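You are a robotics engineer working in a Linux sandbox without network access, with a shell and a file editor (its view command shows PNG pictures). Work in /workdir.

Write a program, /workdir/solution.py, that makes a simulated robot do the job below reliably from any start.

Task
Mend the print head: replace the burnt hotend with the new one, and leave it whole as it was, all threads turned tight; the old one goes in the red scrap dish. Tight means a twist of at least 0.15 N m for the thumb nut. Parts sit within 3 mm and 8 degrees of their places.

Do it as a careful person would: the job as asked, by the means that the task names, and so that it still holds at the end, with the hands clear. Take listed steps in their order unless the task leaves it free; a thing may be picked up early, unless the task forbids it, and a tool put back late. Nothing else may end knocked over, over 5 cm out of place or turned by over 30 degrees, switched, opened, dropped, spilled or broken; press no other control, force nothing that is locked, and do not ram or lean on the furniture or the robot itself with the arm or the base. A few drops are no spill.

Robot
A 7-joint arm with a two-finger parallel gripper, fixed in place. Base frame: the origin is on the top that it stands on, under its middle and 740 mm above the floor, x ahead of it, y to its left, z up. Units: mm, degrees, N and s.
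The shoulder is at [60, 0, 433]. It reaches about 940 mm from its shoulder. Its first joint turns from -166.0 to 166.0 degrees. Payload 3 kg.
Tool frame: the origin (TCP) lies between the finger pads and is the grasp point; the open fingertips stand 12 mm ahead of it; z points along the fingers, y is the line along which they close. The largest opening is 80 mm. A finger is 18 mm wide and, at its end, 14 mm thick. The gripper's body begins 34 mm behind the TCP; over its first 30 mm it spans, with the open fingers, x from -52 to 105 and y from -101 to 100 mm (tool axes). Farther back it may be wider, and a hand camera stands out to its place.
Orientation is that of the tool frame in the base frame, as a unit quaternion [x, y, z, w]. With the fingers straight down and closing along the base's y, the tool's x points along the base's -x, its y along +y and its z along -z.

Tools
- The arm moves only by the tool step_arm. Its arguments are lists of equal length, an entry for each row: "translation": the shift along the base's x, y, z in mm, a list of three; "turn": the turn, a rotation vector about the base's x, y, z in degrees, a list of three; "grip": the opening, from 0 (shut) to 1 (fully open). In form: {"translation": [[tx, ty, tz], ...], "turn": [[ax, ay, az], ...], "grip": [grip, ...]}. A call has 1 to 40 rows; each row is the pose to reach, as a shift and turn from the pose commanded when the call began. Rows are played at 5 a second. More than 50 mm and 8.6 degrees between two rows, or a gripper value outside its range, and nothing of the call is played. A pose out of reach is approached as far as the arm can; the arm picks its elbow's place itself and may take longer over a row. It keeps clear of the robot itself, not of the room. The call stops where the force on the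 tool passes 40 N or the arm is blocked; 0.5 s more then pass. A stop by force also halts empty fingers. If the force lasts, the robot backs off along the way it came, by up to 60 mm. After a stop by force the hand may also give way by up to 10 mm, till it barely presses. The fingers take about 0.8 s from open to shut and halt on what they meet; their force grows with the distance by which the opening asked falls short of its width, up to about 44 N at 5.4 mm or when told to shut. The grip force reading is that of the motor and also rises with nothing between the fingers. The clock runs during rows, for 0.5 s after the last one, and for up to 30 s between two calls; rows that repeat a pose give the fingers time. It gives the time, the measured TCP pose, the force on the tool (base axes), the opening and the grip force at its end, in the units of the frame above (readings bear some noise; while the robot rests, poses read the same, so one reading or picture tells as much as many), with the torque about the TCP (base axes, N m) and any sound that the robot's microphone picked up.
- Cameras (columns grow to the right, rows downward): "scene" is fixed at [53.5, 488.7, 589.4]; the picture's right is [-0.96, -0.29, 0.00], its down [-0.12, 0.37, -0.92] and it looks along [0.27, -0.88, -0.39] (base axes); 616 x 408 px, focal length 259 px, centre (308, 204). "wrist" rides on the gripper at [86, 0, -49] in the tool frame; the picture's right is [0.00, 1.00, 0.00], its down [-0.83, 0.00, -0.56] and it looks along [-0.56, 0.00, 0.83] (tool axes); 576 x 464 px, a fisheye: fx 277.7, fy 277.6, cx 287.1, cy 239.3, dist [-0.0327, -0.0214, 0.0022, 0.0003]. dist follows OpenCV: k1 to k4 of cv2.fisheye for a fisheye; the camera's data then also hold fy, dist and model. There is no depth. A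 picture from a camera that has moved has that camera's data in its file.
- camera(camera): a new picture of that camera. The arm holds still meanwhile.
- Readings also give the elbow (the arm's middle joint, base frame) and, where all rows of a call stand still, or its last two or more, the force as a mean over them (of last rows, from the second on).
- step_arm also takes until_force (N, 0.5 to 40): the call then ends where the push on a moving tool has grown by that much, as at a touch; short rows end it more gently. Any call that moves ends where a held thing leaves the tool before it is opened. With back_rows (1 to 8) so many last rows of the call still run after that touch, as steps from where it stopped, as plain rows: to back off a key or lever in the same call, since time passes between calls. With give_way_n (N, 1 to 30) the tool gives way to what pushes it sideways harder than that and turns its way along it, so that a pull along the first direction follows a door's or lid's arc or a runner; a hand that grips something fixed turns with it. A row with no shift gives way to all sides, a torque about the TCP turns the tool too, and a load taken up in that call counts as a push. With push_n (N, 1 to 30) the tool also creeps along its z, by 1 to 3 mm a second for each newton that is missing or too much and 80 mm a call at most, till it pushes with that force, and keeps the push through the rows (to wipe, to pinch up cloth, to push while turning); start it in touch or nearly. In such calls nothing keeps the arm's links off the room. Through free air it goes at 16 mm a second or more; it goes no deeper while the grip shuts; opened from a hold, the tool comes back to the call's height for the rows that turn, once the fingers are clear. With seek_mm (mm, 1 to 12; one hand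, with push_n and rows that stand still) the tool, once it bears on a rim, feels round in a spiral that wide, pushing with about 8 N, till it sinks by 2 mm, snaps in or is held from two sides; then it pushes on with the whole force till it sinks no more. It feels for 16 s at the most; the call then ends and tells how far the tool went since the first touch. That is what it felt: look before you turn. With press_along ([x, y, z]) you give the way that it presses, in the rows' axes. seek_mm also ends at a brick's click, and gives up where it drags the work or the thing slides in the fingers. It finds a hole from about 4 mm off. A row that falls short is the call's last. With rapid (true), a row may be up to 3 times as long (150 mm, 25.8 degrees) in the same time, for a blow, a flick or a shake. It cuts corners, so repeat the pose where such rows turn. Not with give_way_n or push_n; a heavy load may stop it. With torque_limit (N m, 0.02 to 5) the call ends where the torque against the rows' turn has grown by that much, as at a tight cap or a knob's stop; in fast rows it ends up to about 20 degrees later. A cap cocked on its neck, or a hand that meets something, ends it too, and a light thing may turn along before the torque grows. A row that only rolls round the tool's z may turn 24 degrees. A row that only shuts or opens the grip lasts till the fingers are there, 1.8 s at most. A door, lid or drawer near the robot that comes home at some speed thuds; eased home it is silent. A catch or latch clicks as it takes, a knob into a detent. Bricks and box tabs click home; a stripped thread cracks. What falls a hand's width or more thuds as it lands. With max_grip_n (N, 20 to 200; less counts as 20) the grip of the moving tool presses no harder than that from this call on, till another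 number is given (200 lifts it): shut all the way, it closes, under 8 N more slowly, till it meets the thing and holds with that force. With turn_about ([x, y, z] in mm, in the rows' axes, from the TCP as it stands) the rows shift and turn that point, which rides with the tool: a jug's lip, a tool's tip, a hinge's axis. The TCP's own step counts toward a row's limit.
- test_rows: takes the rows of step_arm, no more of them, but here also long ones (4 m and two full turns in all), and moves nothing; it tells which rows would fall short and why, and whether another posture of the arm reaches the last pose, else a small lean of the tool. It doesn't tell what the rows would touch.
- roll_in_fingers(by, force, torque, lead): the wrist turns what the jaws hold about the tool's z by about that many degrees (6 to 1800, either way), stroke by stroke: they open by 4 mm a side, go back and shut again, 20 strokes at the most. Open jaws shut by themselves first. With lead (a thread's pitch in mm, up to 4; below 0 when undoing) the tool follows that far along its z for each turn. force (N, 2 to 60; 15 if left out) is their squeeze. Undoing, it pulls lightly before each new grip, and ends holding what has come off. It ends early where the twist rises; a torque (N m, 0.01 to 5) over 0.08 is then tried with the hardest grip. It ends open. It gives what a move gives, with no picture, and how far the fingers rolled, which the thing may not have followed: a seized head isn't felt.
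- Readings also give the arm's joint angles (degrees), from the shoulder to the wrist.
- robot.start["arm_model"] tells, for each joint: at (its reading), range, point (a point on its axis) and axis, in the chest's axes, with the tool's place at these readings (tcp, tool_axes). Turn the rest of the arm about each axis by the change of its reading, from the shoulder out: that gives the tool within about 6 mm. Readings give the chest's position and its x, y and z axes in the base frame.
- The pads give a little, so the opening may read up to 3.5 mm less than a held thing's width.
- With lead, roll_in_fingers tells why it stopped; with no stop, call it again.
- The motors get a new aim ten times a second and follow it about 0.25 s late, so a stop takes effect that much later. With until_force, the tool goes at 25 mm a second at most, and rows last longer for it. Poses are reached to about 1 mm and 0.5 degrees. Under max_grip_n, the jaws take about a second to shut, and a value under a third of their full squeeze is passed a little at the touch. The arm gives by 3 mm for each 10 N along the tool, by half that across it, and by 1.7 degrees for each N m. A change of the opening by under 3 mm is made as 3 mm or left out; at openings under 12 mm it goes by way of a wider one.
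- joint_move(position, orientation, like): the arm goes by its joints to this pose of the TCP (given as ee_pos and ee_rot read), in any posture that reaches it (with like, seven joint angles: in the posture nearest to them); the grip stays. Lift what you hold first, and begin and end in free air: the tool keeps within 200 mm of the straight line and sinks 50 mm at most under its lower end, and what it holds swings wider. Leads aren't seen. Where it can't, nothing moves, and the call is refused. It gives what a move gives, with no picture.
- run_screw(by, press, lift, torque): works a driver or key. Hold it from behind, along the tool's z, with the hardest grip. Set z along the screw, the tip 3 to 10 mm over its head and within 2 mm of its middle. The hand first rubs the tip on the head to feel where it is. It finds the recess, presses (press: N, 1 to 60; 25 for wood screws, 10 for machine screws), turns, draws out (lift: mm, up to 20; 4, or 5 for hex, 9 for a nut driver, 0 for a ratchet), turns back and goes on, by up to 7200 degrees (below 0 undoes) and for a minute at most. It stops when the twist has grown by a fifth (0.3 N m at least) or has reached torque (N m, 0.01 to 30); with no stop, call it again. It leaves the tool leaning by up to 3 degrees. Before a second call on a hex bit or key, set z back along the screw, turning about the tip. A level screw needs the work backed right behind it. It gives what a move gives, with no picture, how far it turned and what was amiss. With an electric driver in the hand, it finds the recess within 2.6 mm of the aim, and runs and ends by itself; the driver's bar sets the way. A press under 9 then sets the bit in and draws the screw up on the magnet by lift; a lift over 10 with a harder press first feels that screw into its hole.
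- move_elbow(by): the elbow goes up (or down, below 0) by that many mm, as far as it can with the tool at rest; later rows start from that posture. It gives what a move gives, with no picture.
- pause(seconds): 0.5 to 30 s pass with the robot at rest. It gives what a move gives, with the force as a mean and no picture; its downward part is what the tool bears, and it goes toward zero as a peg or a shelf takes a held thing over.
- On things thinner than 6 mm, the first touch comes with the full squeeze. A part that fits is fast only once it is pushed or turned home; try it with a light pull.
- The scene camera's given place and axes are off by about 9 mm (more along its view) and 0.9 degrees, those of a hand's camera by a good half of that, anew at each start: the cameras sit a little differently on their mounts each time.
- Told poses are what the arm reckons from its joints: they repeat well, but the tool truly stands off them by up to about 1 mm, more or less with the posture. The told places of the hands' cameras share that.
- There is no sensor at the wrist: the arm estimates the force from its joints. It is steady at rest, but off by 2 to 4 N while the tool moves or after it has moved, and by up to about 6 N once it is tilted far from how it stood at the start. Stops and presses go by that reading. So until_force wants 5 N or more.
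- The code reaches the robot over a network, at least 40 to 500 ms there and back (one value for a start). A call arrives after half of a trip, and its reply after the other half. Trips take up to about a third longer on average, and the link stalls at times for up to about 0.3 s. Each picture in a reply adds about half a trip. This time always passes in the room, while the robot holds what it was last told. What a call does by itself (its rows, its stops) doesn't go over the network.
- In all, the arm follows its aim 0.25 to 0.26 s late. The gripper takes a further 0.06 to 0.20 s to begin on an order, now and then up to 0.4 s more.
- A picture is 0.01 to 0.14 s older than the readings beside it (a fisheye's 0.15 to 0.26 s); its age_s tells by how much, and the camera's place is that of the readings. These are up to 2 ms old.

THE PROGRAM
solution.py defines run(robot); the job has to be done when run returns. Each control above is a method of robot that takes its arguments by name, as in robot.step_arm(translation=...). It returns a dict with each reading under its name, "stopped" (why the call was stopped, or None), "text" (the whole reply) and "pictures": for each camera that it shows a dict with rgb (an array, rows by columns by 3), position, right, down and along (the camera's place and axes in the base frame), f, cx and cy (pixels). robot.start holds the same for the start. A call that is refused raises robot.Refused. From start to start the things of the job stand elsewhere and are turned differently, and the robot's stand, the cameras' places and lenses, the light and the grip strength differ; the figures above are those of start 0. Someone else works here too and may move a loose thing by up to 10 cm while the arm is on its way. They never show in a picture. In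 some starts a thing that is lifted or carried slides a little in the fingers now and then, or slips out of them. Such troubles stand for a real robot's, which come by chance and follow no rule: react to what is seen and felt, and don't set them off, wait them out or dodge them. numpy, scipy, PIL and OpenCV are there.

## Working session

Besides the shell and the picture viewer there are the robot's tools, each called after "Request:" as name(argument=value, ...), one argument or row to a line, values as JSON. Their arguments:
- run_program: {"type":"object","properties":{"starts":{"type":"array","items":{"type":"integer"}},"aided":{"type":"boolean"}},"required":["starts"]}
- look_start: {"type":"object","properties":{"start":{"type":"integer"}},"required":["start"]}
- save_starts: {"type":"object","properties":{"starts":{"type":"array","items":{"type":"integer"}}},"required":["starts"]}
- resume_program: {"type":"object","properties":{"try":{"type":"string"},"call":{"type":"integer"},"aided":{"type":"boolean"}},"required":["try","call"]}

Start 0 reads:
clock: 0.0
ee_pos: [456.3, -224.8, 272.8]
ee_rot: [0.0, 1.0, 0.0, 0.0]
ft_force: [-0.1, 0.1, 0.0]
moment: [0.0, -0.01, 0.0]
width: 79.9
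grip_force: 0.1
joint angles: [-29.6, -0.1, 0.0, 145.6, 0.0, 34.6, -29.6]
elbow: [131.0, -40.0, 749.0]
chest position: [-0.1, -0.1, 433.3]
chest axes: [[1.0, -0.0002, 0.0], [0.0002, 1.0, 0.0], [0.0, 0.0, 1.0]]
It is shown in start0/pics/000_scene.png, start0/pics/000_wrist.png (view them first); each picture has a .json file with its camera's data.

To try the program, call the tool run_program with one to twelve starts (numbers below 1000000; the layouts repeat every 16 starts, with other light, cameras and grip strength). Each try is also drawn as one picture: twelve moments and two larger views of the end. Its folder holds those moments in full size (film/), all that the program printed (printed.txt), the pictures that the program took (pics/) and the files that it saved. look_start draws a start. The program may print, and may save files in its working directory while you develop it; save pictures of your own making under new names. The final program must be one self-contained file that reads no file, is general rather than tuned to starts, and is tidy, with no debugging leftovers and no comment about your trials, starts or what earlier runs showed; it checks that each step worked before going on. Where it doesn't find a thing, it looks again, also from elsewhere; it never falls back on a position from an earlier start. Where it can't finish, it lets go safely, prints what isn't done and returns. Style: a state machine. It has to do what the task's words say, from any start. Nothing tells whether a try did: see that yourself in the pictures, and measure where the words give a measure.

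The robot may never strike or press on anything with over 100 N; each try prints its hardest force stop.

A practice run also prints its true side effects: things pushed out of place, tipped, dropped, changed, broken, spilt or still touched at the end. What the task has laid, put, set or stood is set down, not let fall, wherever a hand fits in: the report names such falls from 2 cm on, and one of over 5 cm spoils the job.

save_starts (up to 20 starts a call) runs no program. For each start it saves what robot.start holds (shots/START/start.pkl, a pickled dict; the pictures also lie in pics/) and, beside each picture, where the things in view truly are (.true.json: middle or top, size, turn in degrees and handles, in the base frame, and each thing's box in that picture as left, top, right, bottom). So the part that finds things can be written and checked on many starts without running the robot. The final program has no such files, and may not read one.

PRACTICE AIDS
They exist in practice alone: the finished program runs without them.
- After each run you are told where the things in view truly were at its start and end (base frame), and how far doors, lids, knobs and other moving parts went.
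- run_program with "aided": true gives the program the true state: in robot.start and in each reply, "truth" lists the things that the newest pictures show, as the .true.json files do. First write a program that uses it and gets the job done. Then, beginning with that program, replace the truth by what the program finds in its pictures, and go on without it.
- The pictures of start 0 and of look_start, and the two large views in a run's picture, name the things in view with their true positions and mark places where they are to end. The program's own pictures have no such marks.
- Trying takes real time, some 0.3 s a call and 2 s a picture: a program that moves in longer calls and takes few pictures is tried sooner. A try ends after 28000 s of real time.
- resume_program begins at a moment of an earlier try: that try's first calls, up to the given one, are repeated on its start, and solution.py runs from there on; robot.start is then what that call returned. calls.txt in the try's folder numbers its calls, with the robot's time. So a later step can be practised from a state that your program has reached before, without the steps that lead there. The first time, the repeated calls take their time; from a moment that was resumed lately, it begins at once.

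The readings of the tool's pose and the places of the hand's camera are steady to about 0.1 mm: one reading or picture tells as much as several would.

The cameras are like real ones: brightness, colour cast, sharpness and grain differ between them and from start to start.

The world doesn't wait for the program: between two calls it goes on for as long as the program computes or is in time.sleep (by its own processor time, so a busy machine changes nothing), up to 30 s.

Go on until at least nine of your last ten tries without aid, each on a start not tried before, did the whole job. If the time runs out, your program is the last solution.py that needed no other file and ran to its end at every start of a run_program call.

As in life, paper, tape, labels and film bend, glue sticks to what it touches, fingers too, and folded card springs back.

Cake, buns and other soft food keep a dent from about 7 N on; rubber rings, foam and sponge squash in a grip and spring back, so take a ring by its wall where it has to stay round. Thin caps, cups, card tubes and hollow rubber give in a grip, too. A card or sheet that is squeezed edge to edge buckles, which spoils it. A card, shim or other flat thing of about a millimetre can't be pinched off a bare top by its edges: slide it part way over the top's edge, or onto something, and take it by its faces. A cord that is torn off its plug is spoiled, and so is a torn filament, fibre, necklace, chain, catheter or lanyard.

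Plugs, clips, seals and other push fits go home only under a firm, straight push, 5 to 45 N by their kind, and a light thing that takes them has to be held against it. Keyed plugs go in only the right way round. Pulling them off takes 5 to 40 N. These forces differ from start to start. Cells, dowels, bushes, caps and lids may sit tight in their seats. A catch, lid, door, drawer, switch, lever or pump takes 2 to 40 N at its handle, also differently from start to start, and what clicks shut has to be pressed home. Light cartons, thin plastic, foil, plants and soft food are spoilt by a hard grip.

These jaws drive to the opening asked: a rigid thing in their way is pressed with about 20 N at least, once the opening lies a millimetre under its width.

```bash
cd /workdir; ls -laR . | head -50; cat start0/pics/*.json; nproc; free -g; python3 -c "import cv2, numpy, scipy; print(cv2.__version__, numpy.__version__, scipy.__version__)"
```

```text
.:
total 16
drwxr-xr-x  4 agent agent 4096 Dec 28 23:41 .
drwxr-xr-x 22 root  root  4096 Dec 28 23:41 ..
drwxr-xr-x  2 agent agent 4096 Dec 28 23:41 pics
drwxr-xr-x  3 agent agent 4096 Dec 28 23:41 start0

./pics:
total 8
drwxr-xr-x 2 agent agent 4096 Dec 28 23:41 .
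drwxr-xr-x 4 agent agent 4096 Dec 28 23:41 ..

./start0:
total 12
drwxr-xr-x 3 agent agent 4096 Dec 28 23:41 .
drwxr-xr-x 4 agent agent 4096 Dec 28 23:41 ..
drwxr-xr-x 2 agent agent 4096 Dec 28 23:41 pics

./start0/pics:
total 688
drwxr-xr-x 2 agent agent   4096 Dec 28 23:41 .
drwxr-xr-x 3 agent agent   4096 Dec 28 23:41 ..
-rw-r--r-- 1 agent agent    195 Jan  1  1970 000_scene.json
-rw-r--r-- 1 agent agent 352153 Jan  1  1970 000_scene.png
-rw-r--r-- 1 agent agent    272 Jan  1  1970 000_wrist.json
-rw-r--r-- 1 agent agent 333359 Jan  1  1970 000_wrist.png
{"position": [53.5, 488.7, 589.4], "right": [-0.9556, -0.2947, 0.0], "down": [-0.1156, 0.3747, -0.9199], "along": [0.2711, -0.8791, -0.3921], "f": 259.0, "cx": 308.0, "cy": 204.0, "age_s": 0.117}{"position": [370.2, -225.5, 321.5], "right": [0.0016, 1.0, -0.0007], "down": [0.8282, -0.0008, 0.5605], "along": [0.5605, -0.0015, -0.8282], "f": 277.7, "cx": 287.1, "cy": 239.3, "fy": 277.6, "dist": [-0.0327, -0.0214, 0.0022, 0.0003], "model": "fisheye", "age_s": 0.214}2
               total        used        free      shared  buff/cache   available
Mem:               3           0           3           0           0           3
Swap:              0           0           0
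4.12.0 2.3.5 1.16.1
```

View /workdir/start0/pics/000_scene.png

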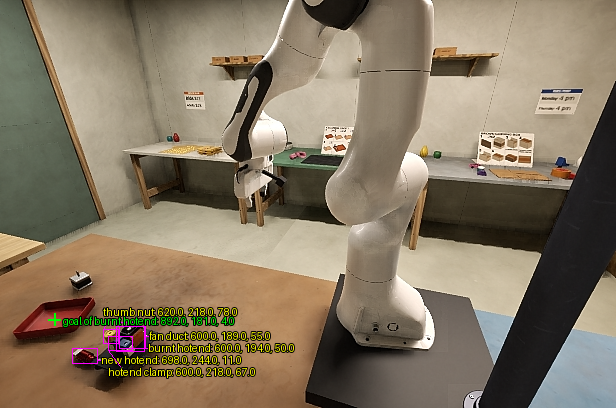

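View /workdir/start0/pics/000_wrist.png

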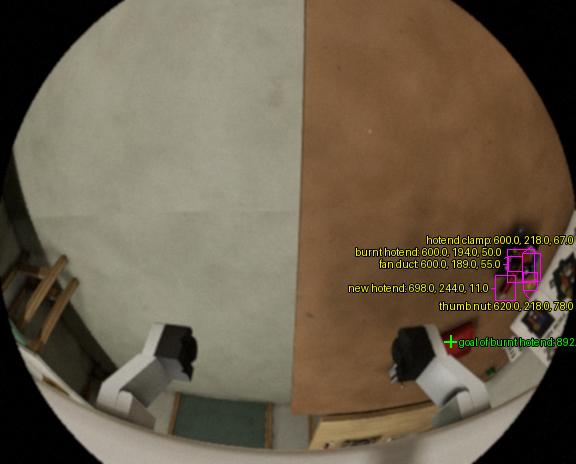

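Request:
save_starts(
  starts=[0,1,2,3,4,5,6,7,8,9,10,11,12,13,14,15],
)

```text
shots/0: start.pkl, pics/000_scene.true.json, pics/000_wrist.true.json
shots/1: start.pkl, pics/000_scene.true.json, pics/000_wrist.true.json
shots/2: start.pkl, pics/000_scene.true.json, pics/000_wrist.true.json
shots/3: start.pkl, pics/000_scene.true.json, pics/000_wrist.true.json
shots/4: start.pkl, pics/000_scene.true.json, pics/000_wrist.true.json
shots/5: start.pkl, pics/000_scene.true.json, pics/000_wrist.true.json
shots/6: start.pkl, pics/000_scene.true.json, pics/000_wrist.true.json
shots/7: start.pkl, pics/000_scene.true.json, pics/000_wrist.true.json
shots/8: start.pkl, pics/000_scene.true.json, pics/000_wrist.true.json
shots/9: start.pkl, pics/000_scene.true.json, pics/000_wrist.true.json
shots/10: start.pkl, pics/000_scene.true.json, pics/000_wrist.true.json
shots/11: start.pkl, pics/000_scene.true.json, pics/000_wrist.true.json
shots/12: start.pkl, pics/000_scene.true.json, pics/000_wrist.true.json
shots/13: start.pkl, pics/000_scene.true.json, pics/000_wrist.true.json
shots/14: start.pkl, pics/000_scene.true.json, pics/000_wrist.true.json
shots/15: start.pkl, pics/000_scene.true.json, pics/000_wrist.true.json
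```

Request:
look_start(
  start=1,
)

```text
clock: 0.0
ee_pos: [163.3, 452.5, 275.1]
ee_rot: [-0.001, 1.0, 0.0, 0.0]
ft_force: [0.1, -0.1, 0.0]
moment: [0.02, 0.0, 0.0]
width: 79.9
grip_force: 0.0
joint angles: [75.7, 0.8, 1.4, 143.9, 0.0, 35.3, 77.1]
elbow: [78.9, 85.1, 747.9]
chest position: [-0.1, -0.0, 433.1]
chest axes: [[1.0, 0.0004, 0.0], [-0.0004, 1.0, 0.0], [0.0, 0.0, 1.0]]
pictures: runs/002_start1/pics/000_scene.png, runs/002_start1/pics/000_wrist.png
```

```bash
cd /workdir; cat shots/0/pics/000_scene.true.json; echo; cat shots/0/pics/000_wrist.true.json; echo; python3 -c "
import pickle
d=pickle.load(open('shots/0/start.pkl','rb'))
for k,v in d.items():
    if k!='pictures': print(k, v)
for k,v in d['pictures'].items():
    print(k,{a:b for a,b in v.items() if a!='rgb'})
"
```

```text
{"time_s": 0.0, "things": [{"name": "new hotend", "centre": [698.0, 244.0, 11.0], "size": [22.0, 68.0, 22.0], "yaw": 87.0, "tilt": 0, "foot_top_z": [0.0, 22.0], "box": [72, 348, 97, 363]}, {"name": "hotend clamp", "centre": [600.0, 218.0, 67.0], "size": [56.0, 16.0, 17.0], "yaw": 0.0, "tilt": 0, "foot_top_z": [58.0, 75.0], "box": [108, 336, 132, 350]}, {"name": "thumb nut", "centre": [620.0, 218.0, 78.0], "size": [24.0, 24.0, 20.0], "yaw": 0.0, "tilt": 0, "foot_top_z": [68.0, 88.0], "box": [103, 329, 118, 343]}, {"name": "fan duct", "centre": [600.0, 189.0, 55.0], "size": [41.0, 30.0, 42.0], "yaw": 0.0, "tilt": 0, "foot_top_z": [34.0, 76.0], "box": [119, 322, 145, 348]}, {"name": "burnt hotend", "centre": [600.0, 194.0, 50.0], "size": [22.0, 68.0, 22.0], "yaw": 0.0, "tilt": 0, "foot_top_z": [39.0, 61.0], "box": [116, 326, 144, 351]}, {"name": "red scrap dish inside", "top": [892.0, 181.0, 4.0], "size": [126.0, 96.0], "yaw": 27.0}]}
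{"time_s": 0.0, "things": [{"name": "new hotend", "centre": [698.0, 244.0, 11.0], "size": [22.0, 68.0, 22.0], "yaw": 87.0, "tilt": 0, "foot_top_z": [0.0, 22.0], "box": [495, 275, 515, 300]}, {"name": "hotend clamp", "centre": [600.0, 218.0, 67.0], "size": [56.0, 16.0, 17.0], "yaw": 0.0, "tilt": 0, "foot_top_z": [58.0, 75.0], "box": [522, 253, 540, 281]}, {"name": "thumb nut", "centre": [620.0, 218.0, 78.0], "size": [24.0, 24.0, 20.0], "yaw": 0.0, "tilt": 0, "foot_top_z": [68.0, 88.0], "box": [523, 272, 537, 290]}, {"name": "fan duct", "centre": [600.0, 189.0, 55.0], "size": [41.0, 30.0, 42.0], "yaw": 0.0, "tilt": 0, "foot_top_z": [34.0, 76.0], "box": [507, 249, 534, 282]}, {"name": "burnt hotend", "centre": [600.0, 194.0, 50.0], "size": [22.0, 68.0, 22.0], "yaw": 0.0, "tilt": 0, "foot_top_z": [39.0, 61.0], "box": [508, 256, 522, 271]}, {"name": "red scrap dish inside", "top": [892.0, 181.0, 4.0], "size": [126.0, 96.0], "yaw": 27.0}]}
stopped None
text clock: 0.0
ee_pos: [456.3, -224.8, 272.8]
ee_rot: [0.0, 1.0, 0.0, 0.0]
ft_force: [-0.1, 0.1, 0.0]
moment: [0.0, -0.01, 0.0]
width: 79.9
grip_force: 0.1
joint angles: [-29.6, -0.1, 0.0, 145.6, 0.0, 34.6, -29.6]
elbow: [131.0, -40.0, 749.0]
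chest position: [-0.1, -0.1, 433.3]
chest axes: [[1.0, -0.0002, 0.0], [0.0002, 1.0, 0.0], [0.0, 0.0, 1.0]]
clock 0.0
ee_pos [456.3, -224.8, 272.8]
ee_rot [0.0, 1.0, 0.0, 0.0]
ft_force [-0.1, 0.1, 0.0]
moment [0.0, -0.01, 0.0]
width 79.9
grip_force 0.1
joint angles [-29.6, -0.1, 0.0, 145.6, 0.0, 34.6, -29.6]
elbow [131.0, -40.0, 749.0]
chest position [-0.1, -0.1, 433.3]
chest axes [[1.0, -0.0002, 0.0], [0.0002, 1.0, 0.0], [0.0, 0.0, 1.0]]
arm_model {'at': [-29.57, -0.15, 0.0, 145.56, -0.02, 34.61, -29.59], 'range': [[-164.0, 164.0], [-99.0, 99.0], [-164.0, 164.0], [6.0, 174.0], [-164.0, 164.0], [-33.0, 179.0], [-209.0, 119.0]], 'point': [[60.0, 0.0, 0.0], [60.0, 0.0, 0.0], [59.3, 0.4, 316.0], [131.1, -40.3, 316.2], [379.7, -181.4, 47.0], [379.7, -181.4, 47.0], [456.2, -224.8, -60.1]], 'axis': [[0.0, 0.0, 1.0], [0.4935, 0.8697, 0.0], [-0.0022, 0.0013, 1.0], [0.4935, 0.8698, 0.0], [0.4938, -0.2801, -0.8232], [0.4932, 0.8699, -0.0002], [-0.0003, 0.0, -1.0]], 'slides': [False, False, False, False, False, False, False], 'tcp': [456.2, -224.8, -160.1], 'tool_axes': [[-1.0, -0.0006, 0.0003], [-0.0006, 1.0, 0.0], [-0.0003, 0.0, -1.0]]}
scene {'position': array([ 53.5, 488.7, 589.4]), 'right': array([-0.9556, -0.2947,  0.    ]), 'down': array([-0.1156,  0.3747, -0.9199]), 'along': array([ 0.2711, -0.8791, -0.3921]), 'f': 259.0, 'cx': 308.0, 'cy': 204.0, 'age_s': 0.117}
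wrist {'position': array([ 370.2, -225.5,  321.5]), 'right': array([ 1.6e-03,  1.0e+00, -7.0e-04]), 'down': array([ 8.282e-01, -8.000e-04,  5.605e-01]), 'along': array([ 0.5605, -0.0015, -0.8282]), 'f': 277.7, 'cx': 287.1, 'cy': 239.3, 'fy': 277.6, 'dist': array([-0.0327, -0.0214,  0.0022,  0.0003]), 'model': 'fisheye', 'age_s': 0.214}
```

View /workdir/runs/002_start1/pics/000_scene.png

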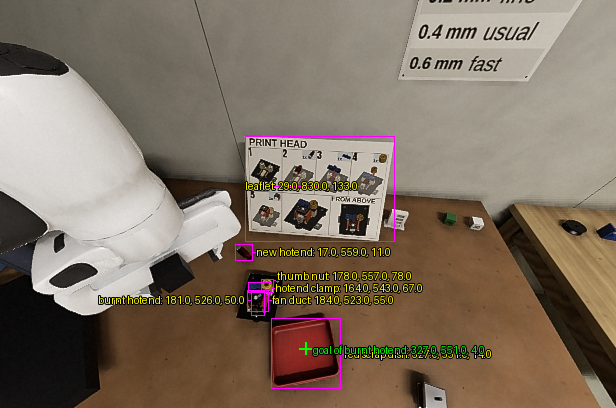

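View /workdir/runs/002_start1/pics/000_wrist.png

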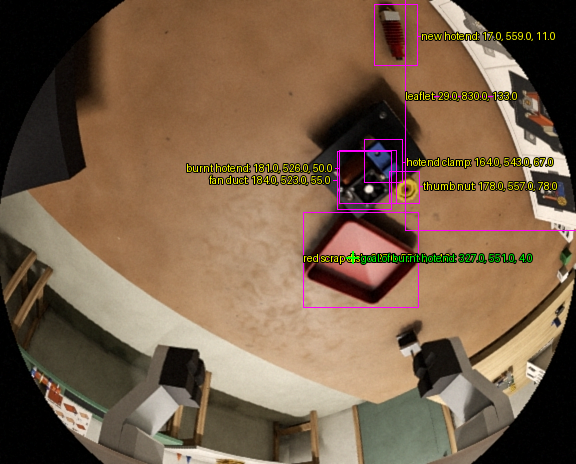

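```bash
cd /workdir; cat > /tmp/lay.py <<'E'
import json,pickle,sys
for s in range(16):
    d=pickle.load(open(f'shots/{s}/start.pkl','rb'))
    print('---',s,'ee',d['ee_pos'],d['ee_rot'],'J',d['joint angles'],'scene',d['pictures']['scene']['position'],d['pictures']['scene']['along'],d['pictures']['scene']['f'], 'shoulder', d['chest position'])
    seen={}
    for c in ('scene','wrist'):
        for t in json.load(open(f'shots/{s}/pics/000_{c}.true.json'))['things']:
            seen.setdefault(t['name'],[t,''])[1]+=c[0]
    for n,(t,c) in seen.items():
        print('   ',n,c,t.get('centre',t.get('top')),t['size'],t['yaw'],t.get('tilt'), t.get('handles',''))
E
python3 /tmp/lay.py
```

```text
--- 0 ee [456.3, -224.8, 272.8] [0.0, 1.0, 0.0, 0.0] J [-29.6, -0.1, 0.0, 145.6, 0.0, 34.6, -29.6] scene [ 53.5 488.7 589.4] [ 0.2711 -0.8791 -0.3921] 259.0 shoulder [-0.1, -0.1, 433.3]
    new hotend sw [698.0, 244.0, 11.0] [22.0, 68.0, 22.0] 87.0 0 
    hotend clamp sw [600.0, 218.0, 67.0] [56.0, 16.0, 17.0] 0.0 0 
    thumb nut sw [620.0, 218.0, 78.0] [24.0, 24.0, 20.0] 0.0 0 
    fan duct sw [600.0, 189.0, 55.0] [41.0, 30.0, 42.0] 0.0 0 
    burnt hotend sw [600.0, 194.0, 50.0] [22.0, 68.0, 22.0] 0.0 0 
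    red scrap dish inside sw [892.0, 181.0, 4.0] [126.0, 96.0] 27.0 None 
--- 1 ee [163.3, 452.5, 275.1] [-0.001, 1.0, 0.0, 0.0] J [75.7, 0.8, 1.4, 143.9, 0.0, 35.3, 77.1] scene [393.3 505.2 584.8] [-0.5276  0.4114 -0.7432] 214.2 shoulder [-0.1, -0.0, 433.1]
    new hotend sw [17.0, 559.0, 11.0] [22.0, 68.0, 22.0] -78.0 0 
    hotend clamp sw [164.0, 543.0, 67.0] [56.0, 16.0, 17.0] 45.0 0 
    thumb nut sw [178.0, 557.0, 78.0] [24.0, 24.0, 20.0] 45.0 0 
    fan duct sw [184.0, 523.0, 55.0] [41.0, 30.0, 42.0] 45.0 0 
    burnt hotend sw [181.0, 526.0, 50.0] [22.0, 68.0, 22.0] 45.0 0 
    red scrap dish inside sw [327.0, 551.0, 4.0] [126.0, 96.0] 60.0 None 
    red scrap dish sw [327.0, 551.0, 14.0] [140.0, 110.0, 28.0] 60.0 0 
    leaflet sw [29.0, 830.0, 133.0] [420.0, 193.0, 265.0] 46.0 0 
--- 2 ee [495.2, 86.0, 377.3] [-0.001, 1.0, 0.0, 0.001] J [9.4, -13.9, 1.8, 142.6, 0.5, 51.2, 10.6] scene [  57.4 -491.2  588.8] [ 0.5779  0.6904 -0.435 ] 301.1 shoulder [-0.1, -0.0, 433.0]
    new hotend sw [276.0, 326.0, 11.0] [22.0, 68.0, 22.0] 145.0 0 
    hotend clamp sw [550.0, 318.0, 67.0] [56.0, 16.0, 17.0] 0.0 0 
    thumb nut sw [570.0, 318.0, 78.0] [24.0, 24.0, 20.0] 0.0 0 
    fan duct sw [550.0, 289.0, 55.0] [41.0, 30.0, 42.0] 0.0 0 
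    burnt hotend sw [550.0, 294.0, 50.0] [22.0, 68.0, 22.0] 0.0 0 
    red scrap dish inside sw [765.0, 210.0, 4.0] [126.0, 96.0] 22.0 None 
--- 3 ee [-79.1, 512.7, 314.7] [-0.001, 1.0, 0.0, -0.001] J [123.7, 6.4, -18.7, 129.5, 3.0, 44.4, 102.9] scene [392.  652.9 584.8] [-0.6308  0.225  -0.7426] 261.6 shoulder [0.0, -0.0, 432.9]
    new hotend sw [117.0, 521.0, 11.0] [22.0, 68.0, 22.0] -141.0 0 
    hotend clamp sw [164.0, 614.0, 67.0] [56.0, 16.0, 17.0] 45.0 0 
    thumb nut sw [178.0, 628.0, 78.0] [24.0, 24.0, 20.0] 45.0 0 
    fan duct sw [184.0, 593.0, 55.0] [41.0, 30.0, 42.0] 45.0 0 
    burnt hotend sw [181.0, 597.0, 50.0] [22.0, 68.0, 22.0] 45.0 0 
    red scrap dish inside sw [331.0, 782.0, 4.0] [126.0, 96.0] 11.0 None 
    leaflet sw [-28.0, 755.0, 133.0] [420.0, 193.0, 265.0] 46.0 0 
--- 4 ee [304.6, 329.5, 311.7] [-0.001, 1.0, 0.0, 0.0] J [51.8, -12.5, 1.6, 152.4, 0.6, 40.1, 52.9] scene [ 56.3 645.9 584. ] [ 0.4895 -0.3254 -0.809 ] 275.0 shoulder [0.0, -0.1, 432.9]
    new hotend sw [166.0, 705.0, 11.0] [22.0, 68.0, 22.0] -66.0 0 
    hotend clamp sw [199.0, 649.0, 67.0] [56.0, 16.0, 17.0] 45.0 0 
    thumb nut sw [213.0, 663.0, 78.0] [24.0, 24.0, 20.0] 45.0 0 
    fan duct sw [220.0, 629.0, 55.0] [41.0, 30.0, 42.0] 45.0 0 
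    burnt hotend sw [216.0, 632.0, 50.0] [22.0, 68.0, 22.0] 45.0 0 
    red scrap dish inside sw [348.0, 731.0, 4.0] [126.0, 96.0] 56.0 None 
--- 5 ee [200.7, 475.3, 268.4] [-0.001, 1.0, 0.001, 0.0] J [72.7, 6.2, 0.8, 138.0, -0.2, 35.7, 73.6] scene [ 393.4 -492.7  586.2] [-0.5179  0.5667 -0.6408] 278.4 shoulder [0.0, 0.2, 433.1]
    new hotend sw [27.0, 523.0, 11.0] [22.0, 68.0, 22.0] -135.0 0 
    hotend clamp sw [164.0, 614.0, 67.0] [56.0, 16.0, 17.0] 45.0 0 
    thumb nut sw [178.0, 628.0, 78.0] [24.0, 24.0, 20.0] 45.0 0 
    fan duct sw [184.0, 593.0, 55.0] [41.0, 30.0, 42.0] 45.0 0 
    burnt hotend sw [181.0, 597.0, 50.0] [22.0, 68.0, 22.0] 45.0 0 
    red scrap dish inside sw [324.0, 768.0, 4.0] [126.0, 96.0] 60.0 None 
    red scrap dish sw [324.0, 768.0, 14.0] [140.0, 110.0, 28.0] 60.0 0 
    leaflet sw [-1.0, 805.0, 133.0] [420.0, 193.0, 265.0] 58.0 0 
--- 6 ee [280.2, 433.1, 353.8] [0.0, 1.0, 0.0, 0.001] J [60.8, -4.8, 2.3, 136.4, 0.2, 48.3, 62.9] scene [221.5 644.9 582.7] [ 0.1156 -0.3964 -0.9108] 221.7 shoulder [0.1, -0.1, 433.1]
    new hotend sw [78.0, 475.0, 11.0] [22.0, 68.0, 22.0] -159.0 0 
    hotend clamp sw [129.0, 578.0, 67.0] [56.0, 16.0, 17.0] 45.0 0 
    thumb nut sw [143.0, 593.0, 78.0] [24.0, 24.0, 20.0] 45.0 0 
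    fan duct sw [149.0, 558.0, 55.0] [41.0, 30.0, 42.0] 45.0 0 
    burnt hotend sw [146.0, 561.0, 50.0] [22.0, 68.0, 22.0] 45.0 0 
    red scrap dish inside sw [256.0, 642.0, 4.0] [126.0, 96.0] 62.0 None 
    red scrap dish sw [256.0, 642.0, 14.0] [140.0, 110.0, 28.0] 62.0 0 
--- 7 ee [72.4, 386.8, 364.4] [-0.001, 1.0, 0.0, 0.0] J [72.5, -23.9, 15.8, 153.1, 8.3, 50.3, 81.8] scene [220.7 645.8 742.3] [ 0.0576 -0.3324 -0.9414] 236.9 shoulder [0.2, -0.0, 433.0]
    new hotend sw [219.0, 470.0, 11.0] [22.0, 68.0, 22.0] 16.0 0 
    hotend clamp sw [93.0, 543.0, 67.0] [56.0, 16.0, 17.0] 45.0 0 
    thumb nut sw [107.0, 557.0, 78.0] [24.0, 24.0, 20.0] 45.0 0 
    fan duct sw [114.0, 523.0, 55.0] [41.0, 30.0, 42.0] 45.0 0 
    burnt hotend sw [110.0, 526.0, 50.0] [22.0, 68.0, 22.0] 45.0 0 
    red scrap dish inside sw [261.0, 672.0, 4.0] [126.0, 96.0] 76.0 None 
--- 8 ee [466.8, 308.5, 285.0] [0.0, 1.0, 0.0, 0.0] J [37.1, 6.3, 0.1, 134.6, 0.0, 39.1, 37.2] scene [  47.9 -640.3  746.3] [-0.1643  0.7583 -0.6309] 235.0 shoulder [0.2, 0.1, 433.0]
    new hotend sw [485.0, 101.0, 11.0] [22.0, 68.0, 22.0] -13.0 0 
    hotend clamp sw [600.0, 218.0, 67.0] [56.0, 16.0, 17.0] 0.0 0 
    thumb nut sw [620.0, 218.0, 78.0] [24.0, 24.0, 20.0] 0.0 0 
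    fan duct sw [600.0, 189.0, 55.0] [41.0, 30.0, 42.0] 0.0 0 
    burnt hotend sw [600.0, 194.0, 50.0] [22.0, 68.0, 22.0] 0.0 0 
    red scrap dish inside sw [826.0, 132.0, 4.0] [126.0, 96.0] 27.0 None 
    leaflet sw [512.0, 406.0, 133.0] [420.0, 193.0, 265.0] -6.0 0 
--- 9 ee [317.6, 410.9, 294.9] [0.0, 1.0, 0.0, 0.0] J [57.2, 1.4, 0.7, 139.3, -0.1, 39.3, 57.9] scene [ 395.3 -490.7  747. ] [-0.3717  0.7241 -0.581 ] 271.0 shoulder [-0.0, 0.1, 432.8]
    new hotend sw [223.0, 346.0, 11.0] [22.0, 68.0, 22.0] 100.0 0 
    hotend clamp sw [450.0, 318.0, 67.0] [56.0, 16.0, 17.0] 0.0 0 
    thumb nut sw [470.0, 318.0, 78.0] [24.0, 24.0, 20.0] 0.0 0 
    fan duct sw [450.0, 289.0, 55.0] [41.0, 30.0, 42.0] 0.0 0 
    burnt hotend sw [450.0, 294.0, 50.0] [22.0, 68.0, 22.0] 0.0 0 
    red scrap dish inside sw [701.0, 201.0, 4.0] [126.0, 96.0] -29.0 None 
    leaflet sw [477.0, 593.0, 133.0] [420.0, 193.0, 265.0] 3.0 0 
--- 10 ee [-171.1, 489.1, 356.1] [0.0, 1.0, 0.0, 0.0] J [125.8, 4.0, -10.6, 125.4, 1.0, 50.7, 114.5] scene [391.4 650.9 584.9] [-0.6722  0.0683 -0.7372] 220.6 shoulder [-0.1, 0.0, 433.0]
    new hotend sw [59.0, 417.0, 11.0] [22.0, 68.0, 22.0] 114.0 0 
    hotend clamp sw [128.0, 508.0, 67.0] [56.0, 16.0, 17.0] 45.0 0 
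    thumb nut sw [143.0, 522.0, 78.0] [24.0, 24.0, 20.0] 45.0 0 
    fan duct sw [149.0, 487.0, 55.0] [41.0, 30.0, 42.0] 45.0 0 
    burnt hotend sw [145.0, 491.0, 50.0] [22.0, 68.0, 22.0] 45.0 0 
    red scrap dish inside sw [267.0, 583.0, 4.0] [126.0, 96.0] 59.0 None 
    leaflet sw [-54.0, 608.0, 133.0] [420.0, 193.0, 265.0] 48.0 0 
--- 11 ee [213.4, 330.2, 351.2] [0.0, 1.0, 0.0, 0.0] J [63.9, -26.1, 1.2, 158.0, 0.7, 48.1, 64.5] scene [ 393.3 -489.9  750.2] [-0.5239  0.7868 -0.3262] 232.5 shoulder [0.0, 0.2, 433.0]
    new hotend sw [48.0, 363.0, 11.0] [22.0, 68.0, 22.0] 24.0 0 
    hotend clamp sw [128.0, 578.0, 67.0] [56.0, 16.0, 17.0] 45.0 0 
    thumb nut sw [143.0, 593.0, 78.0] [24.0, 24.0, 20.0] 45.0 0 
    fan duct sw [149.0, 558.0, 55.0] [41.0, 30.0, 42.0] 45.0 0 
    burnt hotend sw [145.0, 562.0, 50.0] [22.0, 68.0, 22.0] 45.0 0 
    red scrap dish inside sw [343.0, 750.0, 4.0] [126.0, 96.0] 74.0 None 
--- 12 ee [428.5, 228.2, 344.7] [-0.001, 1.0, 0.0, 0.001] J [29.7, -12.6, 2.1, 146.6, 0.6, 45.9, 31.2] scene [220.3 498.7 741.7] [ 0.0307 -0.1043 -0.9941] 206.4 shoulder [0.0, -0.2, 433.0]
    new hotend sw [78.0, 435.0, 11.0] [22.0, 68.0, 22.0] 170.0 0 
    hotend clamp sw [164.0, 543.0, 67.0] [56.0, 16.0, 17.0] 45.0 0 
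    thumb nut sw [178.0, 557.0, 78.0] [24.0, 24.0, 20.0] 45.0 0 
    fan duct sw [185.0, 523.0, 55.0] [41.0, 30.0, 42.0] 45.0 0 
    burnt hotend sw [181.0, 526.0, 50.0] [22.0, 68.0, 22.0] 45.0 0 
    red scrap dish inside sw [274.0, 789.0, 4.0] [126.0, 96.0] 55.0 None 
--- 13 ee [-23.2, 452.4, 367.9] [0.003, 1.0, 0.001, -0.003] J [53.5, -14.8, 46.1, 140.0, 14.2, 51.1, 89.9] scene [395.1 506.7 744.6] [-0.3775  0.5186 -0.7672] 232.2 shoulder [-0.1, -0.1, 432.8]
    new hotend sw [148.0, 611.0, 11.0] [22.0, 68.0, 22.0] -123.0 0 
    hotend clamp sw [235.0, 614.0, 67.0] [56.0, 16.0, 17.0] 45.0 0 
    thumb nut sw [249.0, 628.0, 78.0] [24.0, 24.0, 20.0] 45.0 0 
    fan duct sw [255.0, 593.0, 55.0] [41.0, 30.0, 42.0] 45.0 0 
    burnt hotend sw [251.0, 597.0, 50.0] [22.0, 68.0, 22.0] 45.0 0 
    red scrap dish inside sw [330.0, 750.0, 4.0] [126.0, 96.0] 74.0 None 
--- 14 ee [344.1, 262.7, 295.3] [0.001, 1.0, 0.001, 0.0] J [41.7, -14.3, 1.2, 157.4, 0.5, 36.9, 42.4] scene [ 395.7 -491.2  746.1] [-0.335   0.6836 -0.6484] 269.7 shoulder [0.0, -0.2, 433.0]
    new hotend sw [241.0, 370.0, 11.0] [22.0, 68.0, 22.0] -80.0 0 
    hotend clamp sw [450.0, 268.0, 67.0] [56.0, 16.0, 17.0] 0.0 0 
    thumb nut sw [470.0, 268.0, 78.0] [24.0, 24.0, 20.0] 0.0 0 
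    fan duct sw [450.0, 239.0, 55.0] [41.0, 30.0, 42.0] 0.0 0 
    burnt hotend sw [450.0, 244.0, 50.0] [22.0, 68.0, 22.0] 0.0 0 
    red scrap dish inside sw [617.0, 251.0, 4.0] [126.0, 96.0] -17.0 None 
    leaflet sw [514.0, 559.0, 133.0] [420.0, 193.0, 265.0] 7.0 0 
    red scrap dish sw [617.0, 251.0, 14.0] [140.0, 110.0, 28.0] -17.0 0 
--- 15 ee [370.1, 384.5, 362.3] [0.0, 1.0, 0.0, 0.0] J [50.0, -4.2, 1.1, 134.4, 0.1, 49.8, 51.0] scene [ 57.1 650.7 743.7] [ 0.5518  0.0531 -0.8323] 283.8 shoulder [-0.1, -0.1, 433.1]
    new hotend sw [120.0, 507.0, 11.0] [22.0, 68.0, 22.0] -162.0 0 
    hotend clamp sw [270.0, 578.0, 67.0] [56.0, 16.0, 17.0] 45.0 0 
    thumb nut sw [284.0, 593.0, 78.0] [24.0, 24.0, 20.0] 45.0 0 
    fan duct sw [291.0, 558.0, 55.0] [41.0, 30.0, 42.0] 45.0 0 
    burnt hotend sw [287.0, 561.0, 50.0] [22.0, 68.0, 22.0] 45.0 0 
    red scrap dish inside sw [487.0, 704.0, 4.0] [126.0, 96.0] 27.0 None 
```

```bash
cd /workdir; mkdir -p view; python3 -c "
import pickle,numpy as np,cv2
for c in ('scene','wrist'):
  for g in range(2):
    ims=[pickle.load(open(f'shots/{s}/start.pkl','rb'))['pictures'][c]['rgb'] for s in range(8*g,8*g+8)]
    print([i.shape for i in ims])
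    ims=[cv2.resize(i,(ims[0].shape[1],ims[0].shape[0])) for i in ims]+[ims[0]*0]
    M=np.vstack([np.hstack(ims[3*r:3*r+3]) for r in range(3)])
    cv2.imwrite(f'view/{c}{g}.png',M[...,::-1])
"
```

```text
[(408, 616, 3), (408, 616, 3), (408, 616, 3), (408, 616, 3), (408, 616, 3), (408, 616, 3), (408, 616, 3), (408, 616, 3)]
[(408, 616, 3), (408, 616, 3), (408, 616, 3), (408, 616, 3), (408, 616, 3), (408, 616, 3), (408, 616, 3), (408, 616, 3)]
[(464, 576, 3), (464, 576, 3), (464, 576, 3), (464, 576, 3), (464, 576, 3), (464, 576, 3), (464, 576, 3), (464, 576, 3)]
[(464, 576, 3), (464, 576, 3), (464, 576, 3), (464, 576, 3), (464, 576, 3), (464, 576, 3), (464, 576, 3), (464, 576, 3)]
```

View /workdir/view/scene0.png

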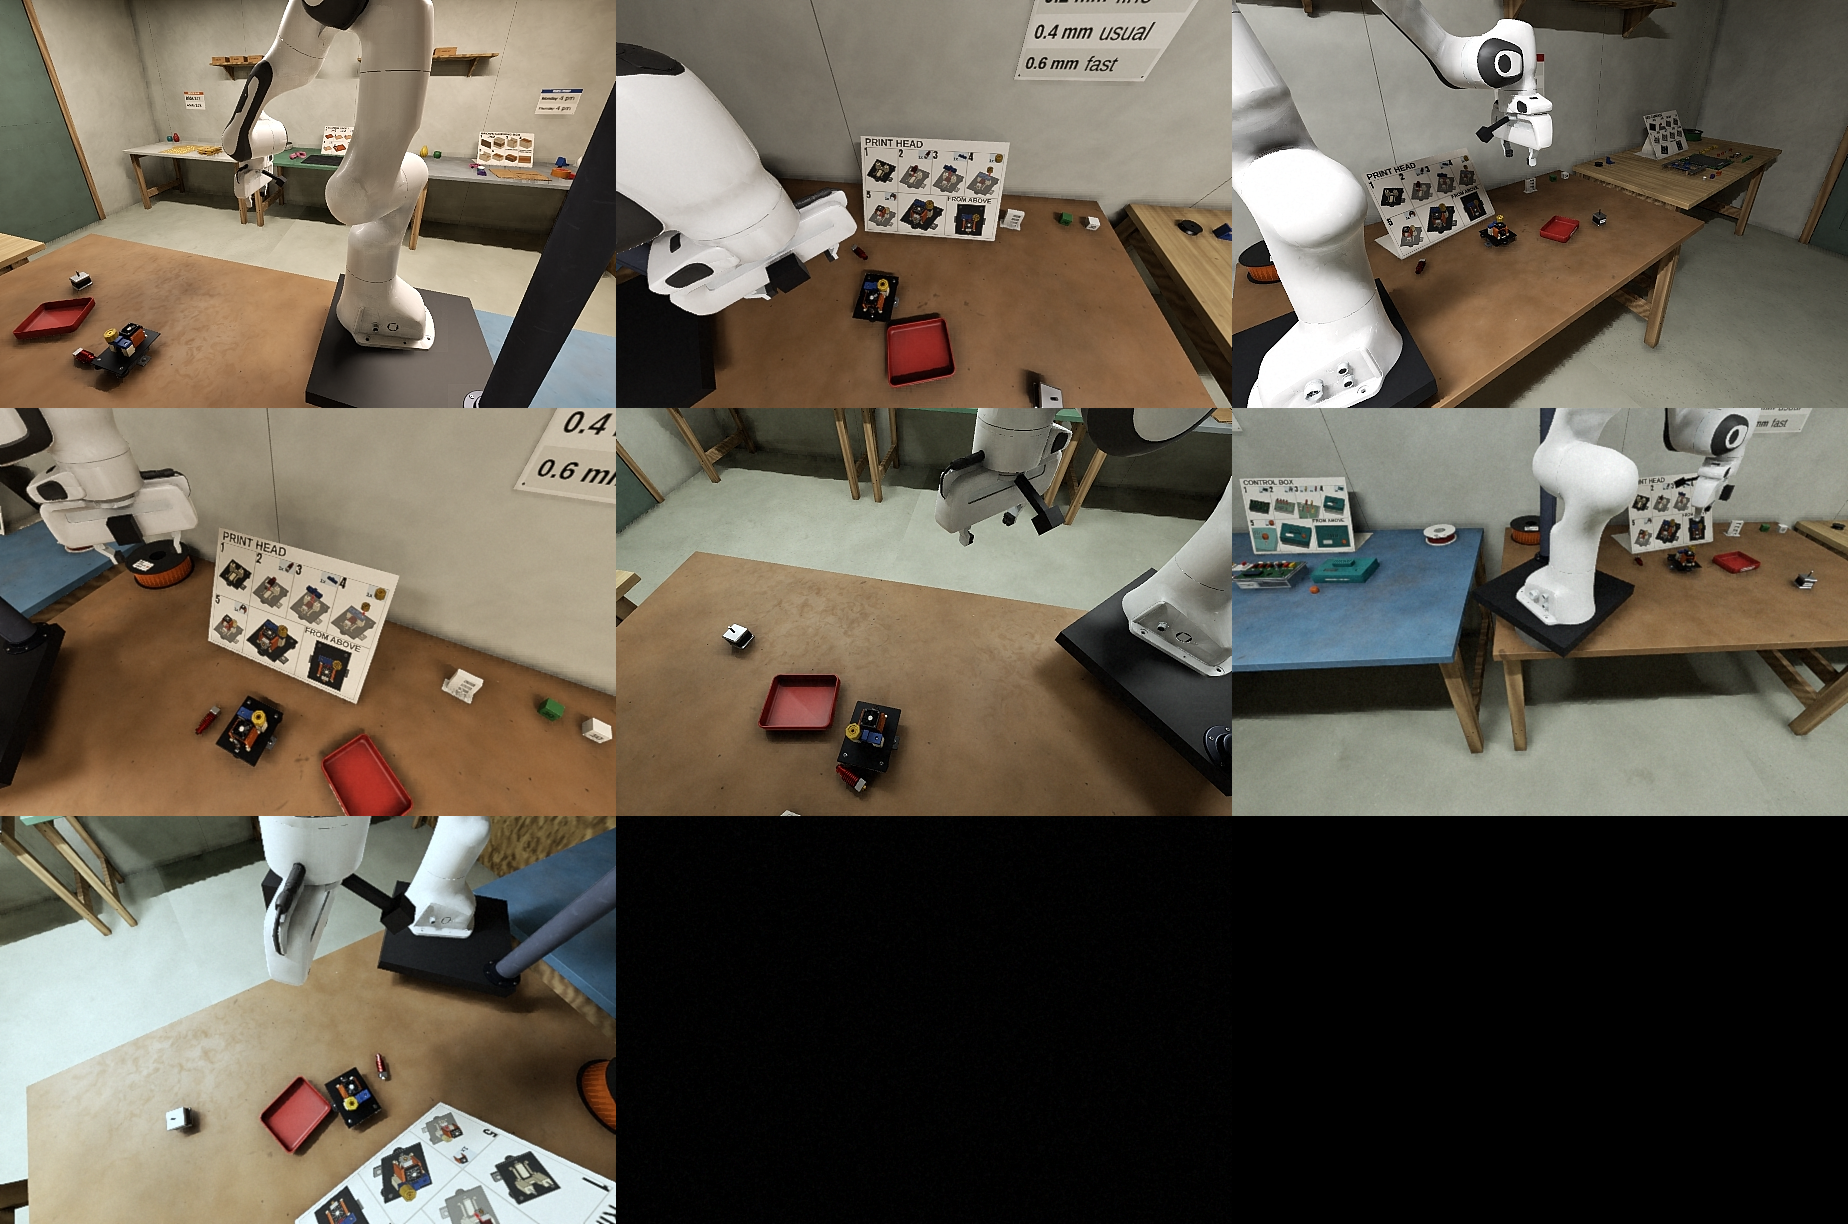

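View /workdir/view/wrist0.png

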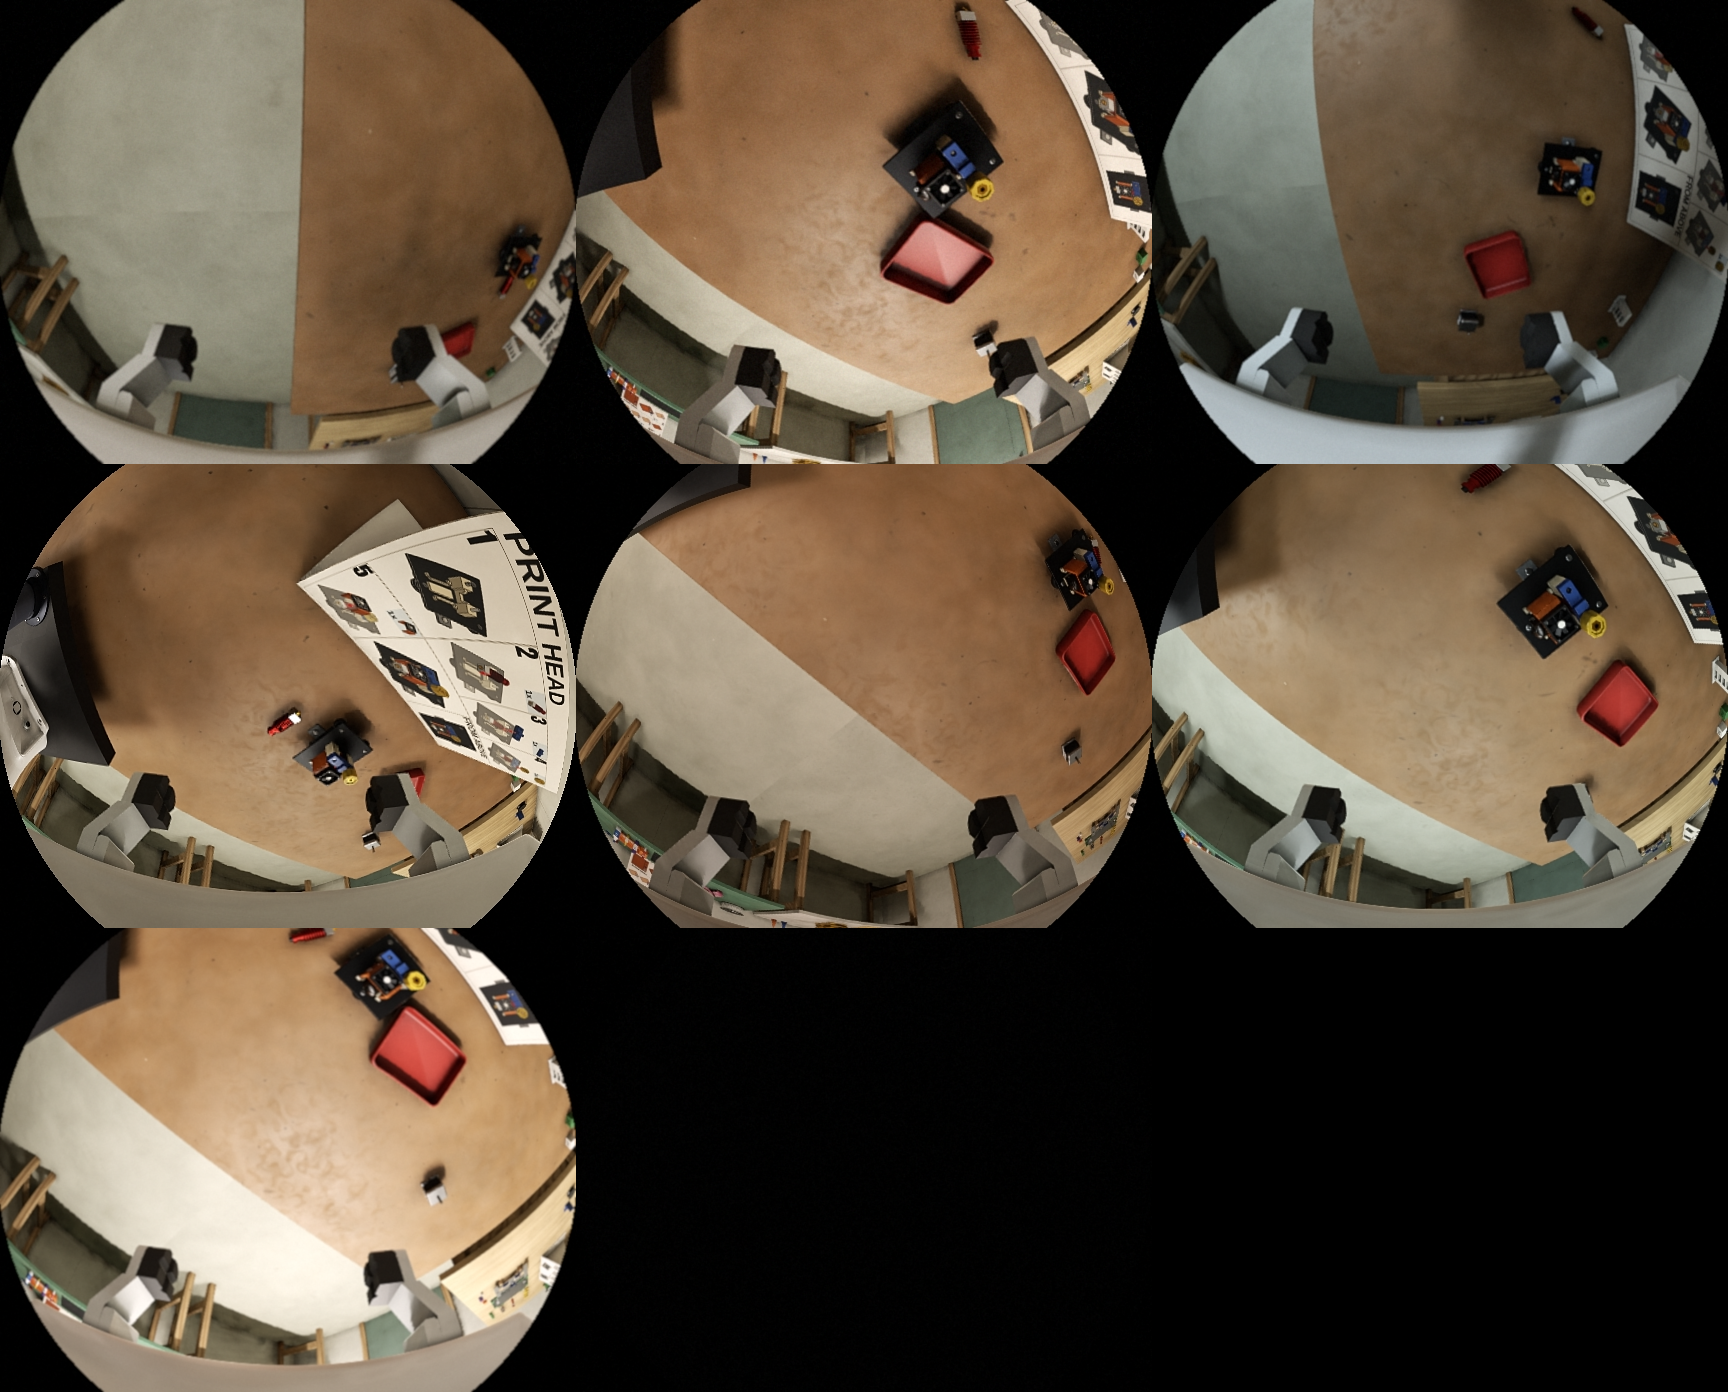

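```bash
cd /workdir; python3 -c "
import pickle,numpy as np,cv2
for s in range(16):
    d=pickle.load(open(f'shots/{s}/start.pkl','rb'))
    print(s,[(c,round(p['rgb'].mean(),1),p['rgb'].max()) for c,p in d['pictures'].items()], {k:np.round(v,3) for k,v in d['pictures']['wrist'].items() if k in('f','fy','cx','cy','dist')})
"; ls -la shots/7/pics
```

```text
0 [('scene', np.float64(118.8), np.uint8(255)), ('wrist', np.float64(92.2), np.uint8(186))] {'f': np.float64(277.7), 'cx': np.float64(287.1), 'cy': np.float64(239.3), 'fy': np.float64(277.6), 'dist': array([-0.033, -0.021,  0.002,  0.   ])}
1 [('scene', np.float64(114.1), np.uint8(255)), ('wrist', np.float64(97.3), np.uint8(255))] {'f': np.float64(277.7), 'cx': np.float64(287.1), 'cy': np.float64(239.3), 'fy': np.float64(277.6), 'dist': array([-0.033, -0.021,  0.002,  0.   ])}
2 [('scene', np.float64(108.6), np.uint8(255)), ('wrist', np.float64(71.5), np.uint8(211))] {'f': np.float64(277.7), 'cx': np.float64(287.1), 'cy': np.float64(239.3), 'fy': np.float64(277.6), 'dist': array([-0.033, -0.021,  0.002,  0.   ])}
3 [('scene', np.float64(113.1), np.uint8(255)), ('wrist', np.float64(96.1), np.uint8(255))] {'f': np.float64(277.7), 'cx': np.float64(287.1), 'cy': np.float64(239.3), 'fy': np.float64(277.6), 'dist': array([-0.033, -0.021,  0.002,  0.   ])}
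4 [('scene', np.float64(98.1), np.uint8(255)), ('wrist', np.float64(91.1), np.uint8(219))] {'f': np.float64(277.7), 'cx': np.float64(287.1), 'cy': np.float64(239.3), 'fy': np.float64(277.6), 'dist': array([-0.033, -0.021,  0.002,  0.   ])}
5 [('scene', np.float64(117.4), np.uint8(251)), ('wrist', np.float64(99.4), np.uint8(244))] {'f': np.float64(277.7), 'cx': np.float64(287.1), 'cy': np.float64(239.3), 'fy': np.float64(277.6), 'dist': array([-0.033, -0.021,  0.002,  0.   ])}
6 [('scene', np.float64(136.0), np.uint8(255)), ('wrist', np.float64(136.4), np.uint8(255))] {'f': np.float64(277.7), 'cx': np.float64(287.1), 'cy': np.float64(239.3), 'fy': np.float64(277.6), 'dist': array([-0.033, -0.021,  0.002,  0.   ])}
7 [('scene', np.float64(1.4), np.uint8(12)), ('wrist', np.float64(1.0), np.uint8(6))] {'f': np.float64(277.7), 'cx': np.float64(287.1), 'cy': np.float64(239.3), 'fy': np.float64(277.6), 'dist': array([-0.033, -0.021,  0.002,  0.   ])}
8 [('scene', np.float64(125.3), np.uint8(255)), ('wrist', np.float64(106.7), np.uint8(255))] {'f': np.float64(277.7), 'cx': np.float64(287.1), 'cy': np.float64(239.3), 'fy': np.float64(277.6), 'dist': array([-0.033, -0.021,  0.002,  0.   ])}
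9 [('scene', np.float64(153.2), np.uint8(255)), ('wrist', np.float64(111.0), np.uint8(251))] {'f': np.float64(277.7), 'cx': np.float64(287.1), 'cy': np.float64(239.3), 'fy': np.float64(277.6), 'dist': array([-0.033, -0.021,  0.002,  0.   ])}
10 [('scene', np.float64(123.0), np.uint8(246)), ('wrist', np.float64(98.5), np.uint8(255))] {'f': np.float64(277.7), 'cx': np.float64(287.1), 'cy': np.float64(239.3), 'fy': np.float64(277.6), 'dist': array([-0.033, -0.021,  0.002,  0.   ])}
11 [('scene', np.float64(129.1), np.uint8(255)), ('wrist', np.float64(121.1), np.uint8(255))] {'f': np.float64(277.7), 'cx': np.float64(287.1), 'cy': np.float64(239.3), 'fy': np.float64(277.6), 'dist': array([-0.033, -0.021,  0.002,  0.   ])}
12 [('scene', np.float64(101.1), np.uint8(255)), ('wrist', np.float64(112.8), np.uint8(255))] {'f': np.float64(277.7), 'cx': np.float64(287.1), 'cy': np.float64(239.3), 'fy': np.float64(277.6), 'dist': array([-0.033, -0.021,  0.002,  0.   ])}
13 [('scene', np.float64(96.5), np.uint8(202)), ('wrist', np.float64(82.1), np.uint8(230))] {'f': np.float64(277.7), 'cx': np.float64(287.1), 'cy': np.float64(239.3), 'fy': np.float64(277.6), 'dist': array([-0.033, -0.021,  0.002,  0.   ])}
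14 [('scene', np.float64(126.9), np.uint8(255)), ('wrist', np.float64(98.2), np.uint8(251))] {'f': np.float64(277.7), 'cx': np.float64(287.1), 'cy': np.float64(239.3), 'fy': np.float64(277.6), 'dist': array([-0.033, -0.021,  0.002,  0.   ])}
15 [('scene', np.float64(100.8), np.uint8(255)), ('wrist', np.float64(98.5), np.uint8(246))] {'f': np.float64(277.7), 'cx': np.float64(287.1), 'cy': np.float64(239.3), 'fy': np.float64(277.6), 'dist': array([-0.033, -0.021,  0.002,  0.   ])}
total 584
drwxr-xr-x 2 agent agent   4096 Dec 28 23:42 .
drwxr-xr-x 3 agent agent   4096 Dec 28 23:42 ..
-rw-r--r-- 1 agent agent    195 Jan  1  1970 000_scene.json
-rw-r--r-- 1 agent agent 313990 Jan  1  1970 000_scene.png
-rw-r--r-- 1 agent agent    950 Jan  1  1970 000_scene.true.json
-rw-r--r-- 1 agent agent    269 Jan  1  1970 000_wrist.json
-rw-r--r-- 1 agent agent 255146 Jan  1  1970 000_wrist.png
-rw-r--r-- 1 agent agent    950 Jan  1  1970 000_wrist.true.json
```

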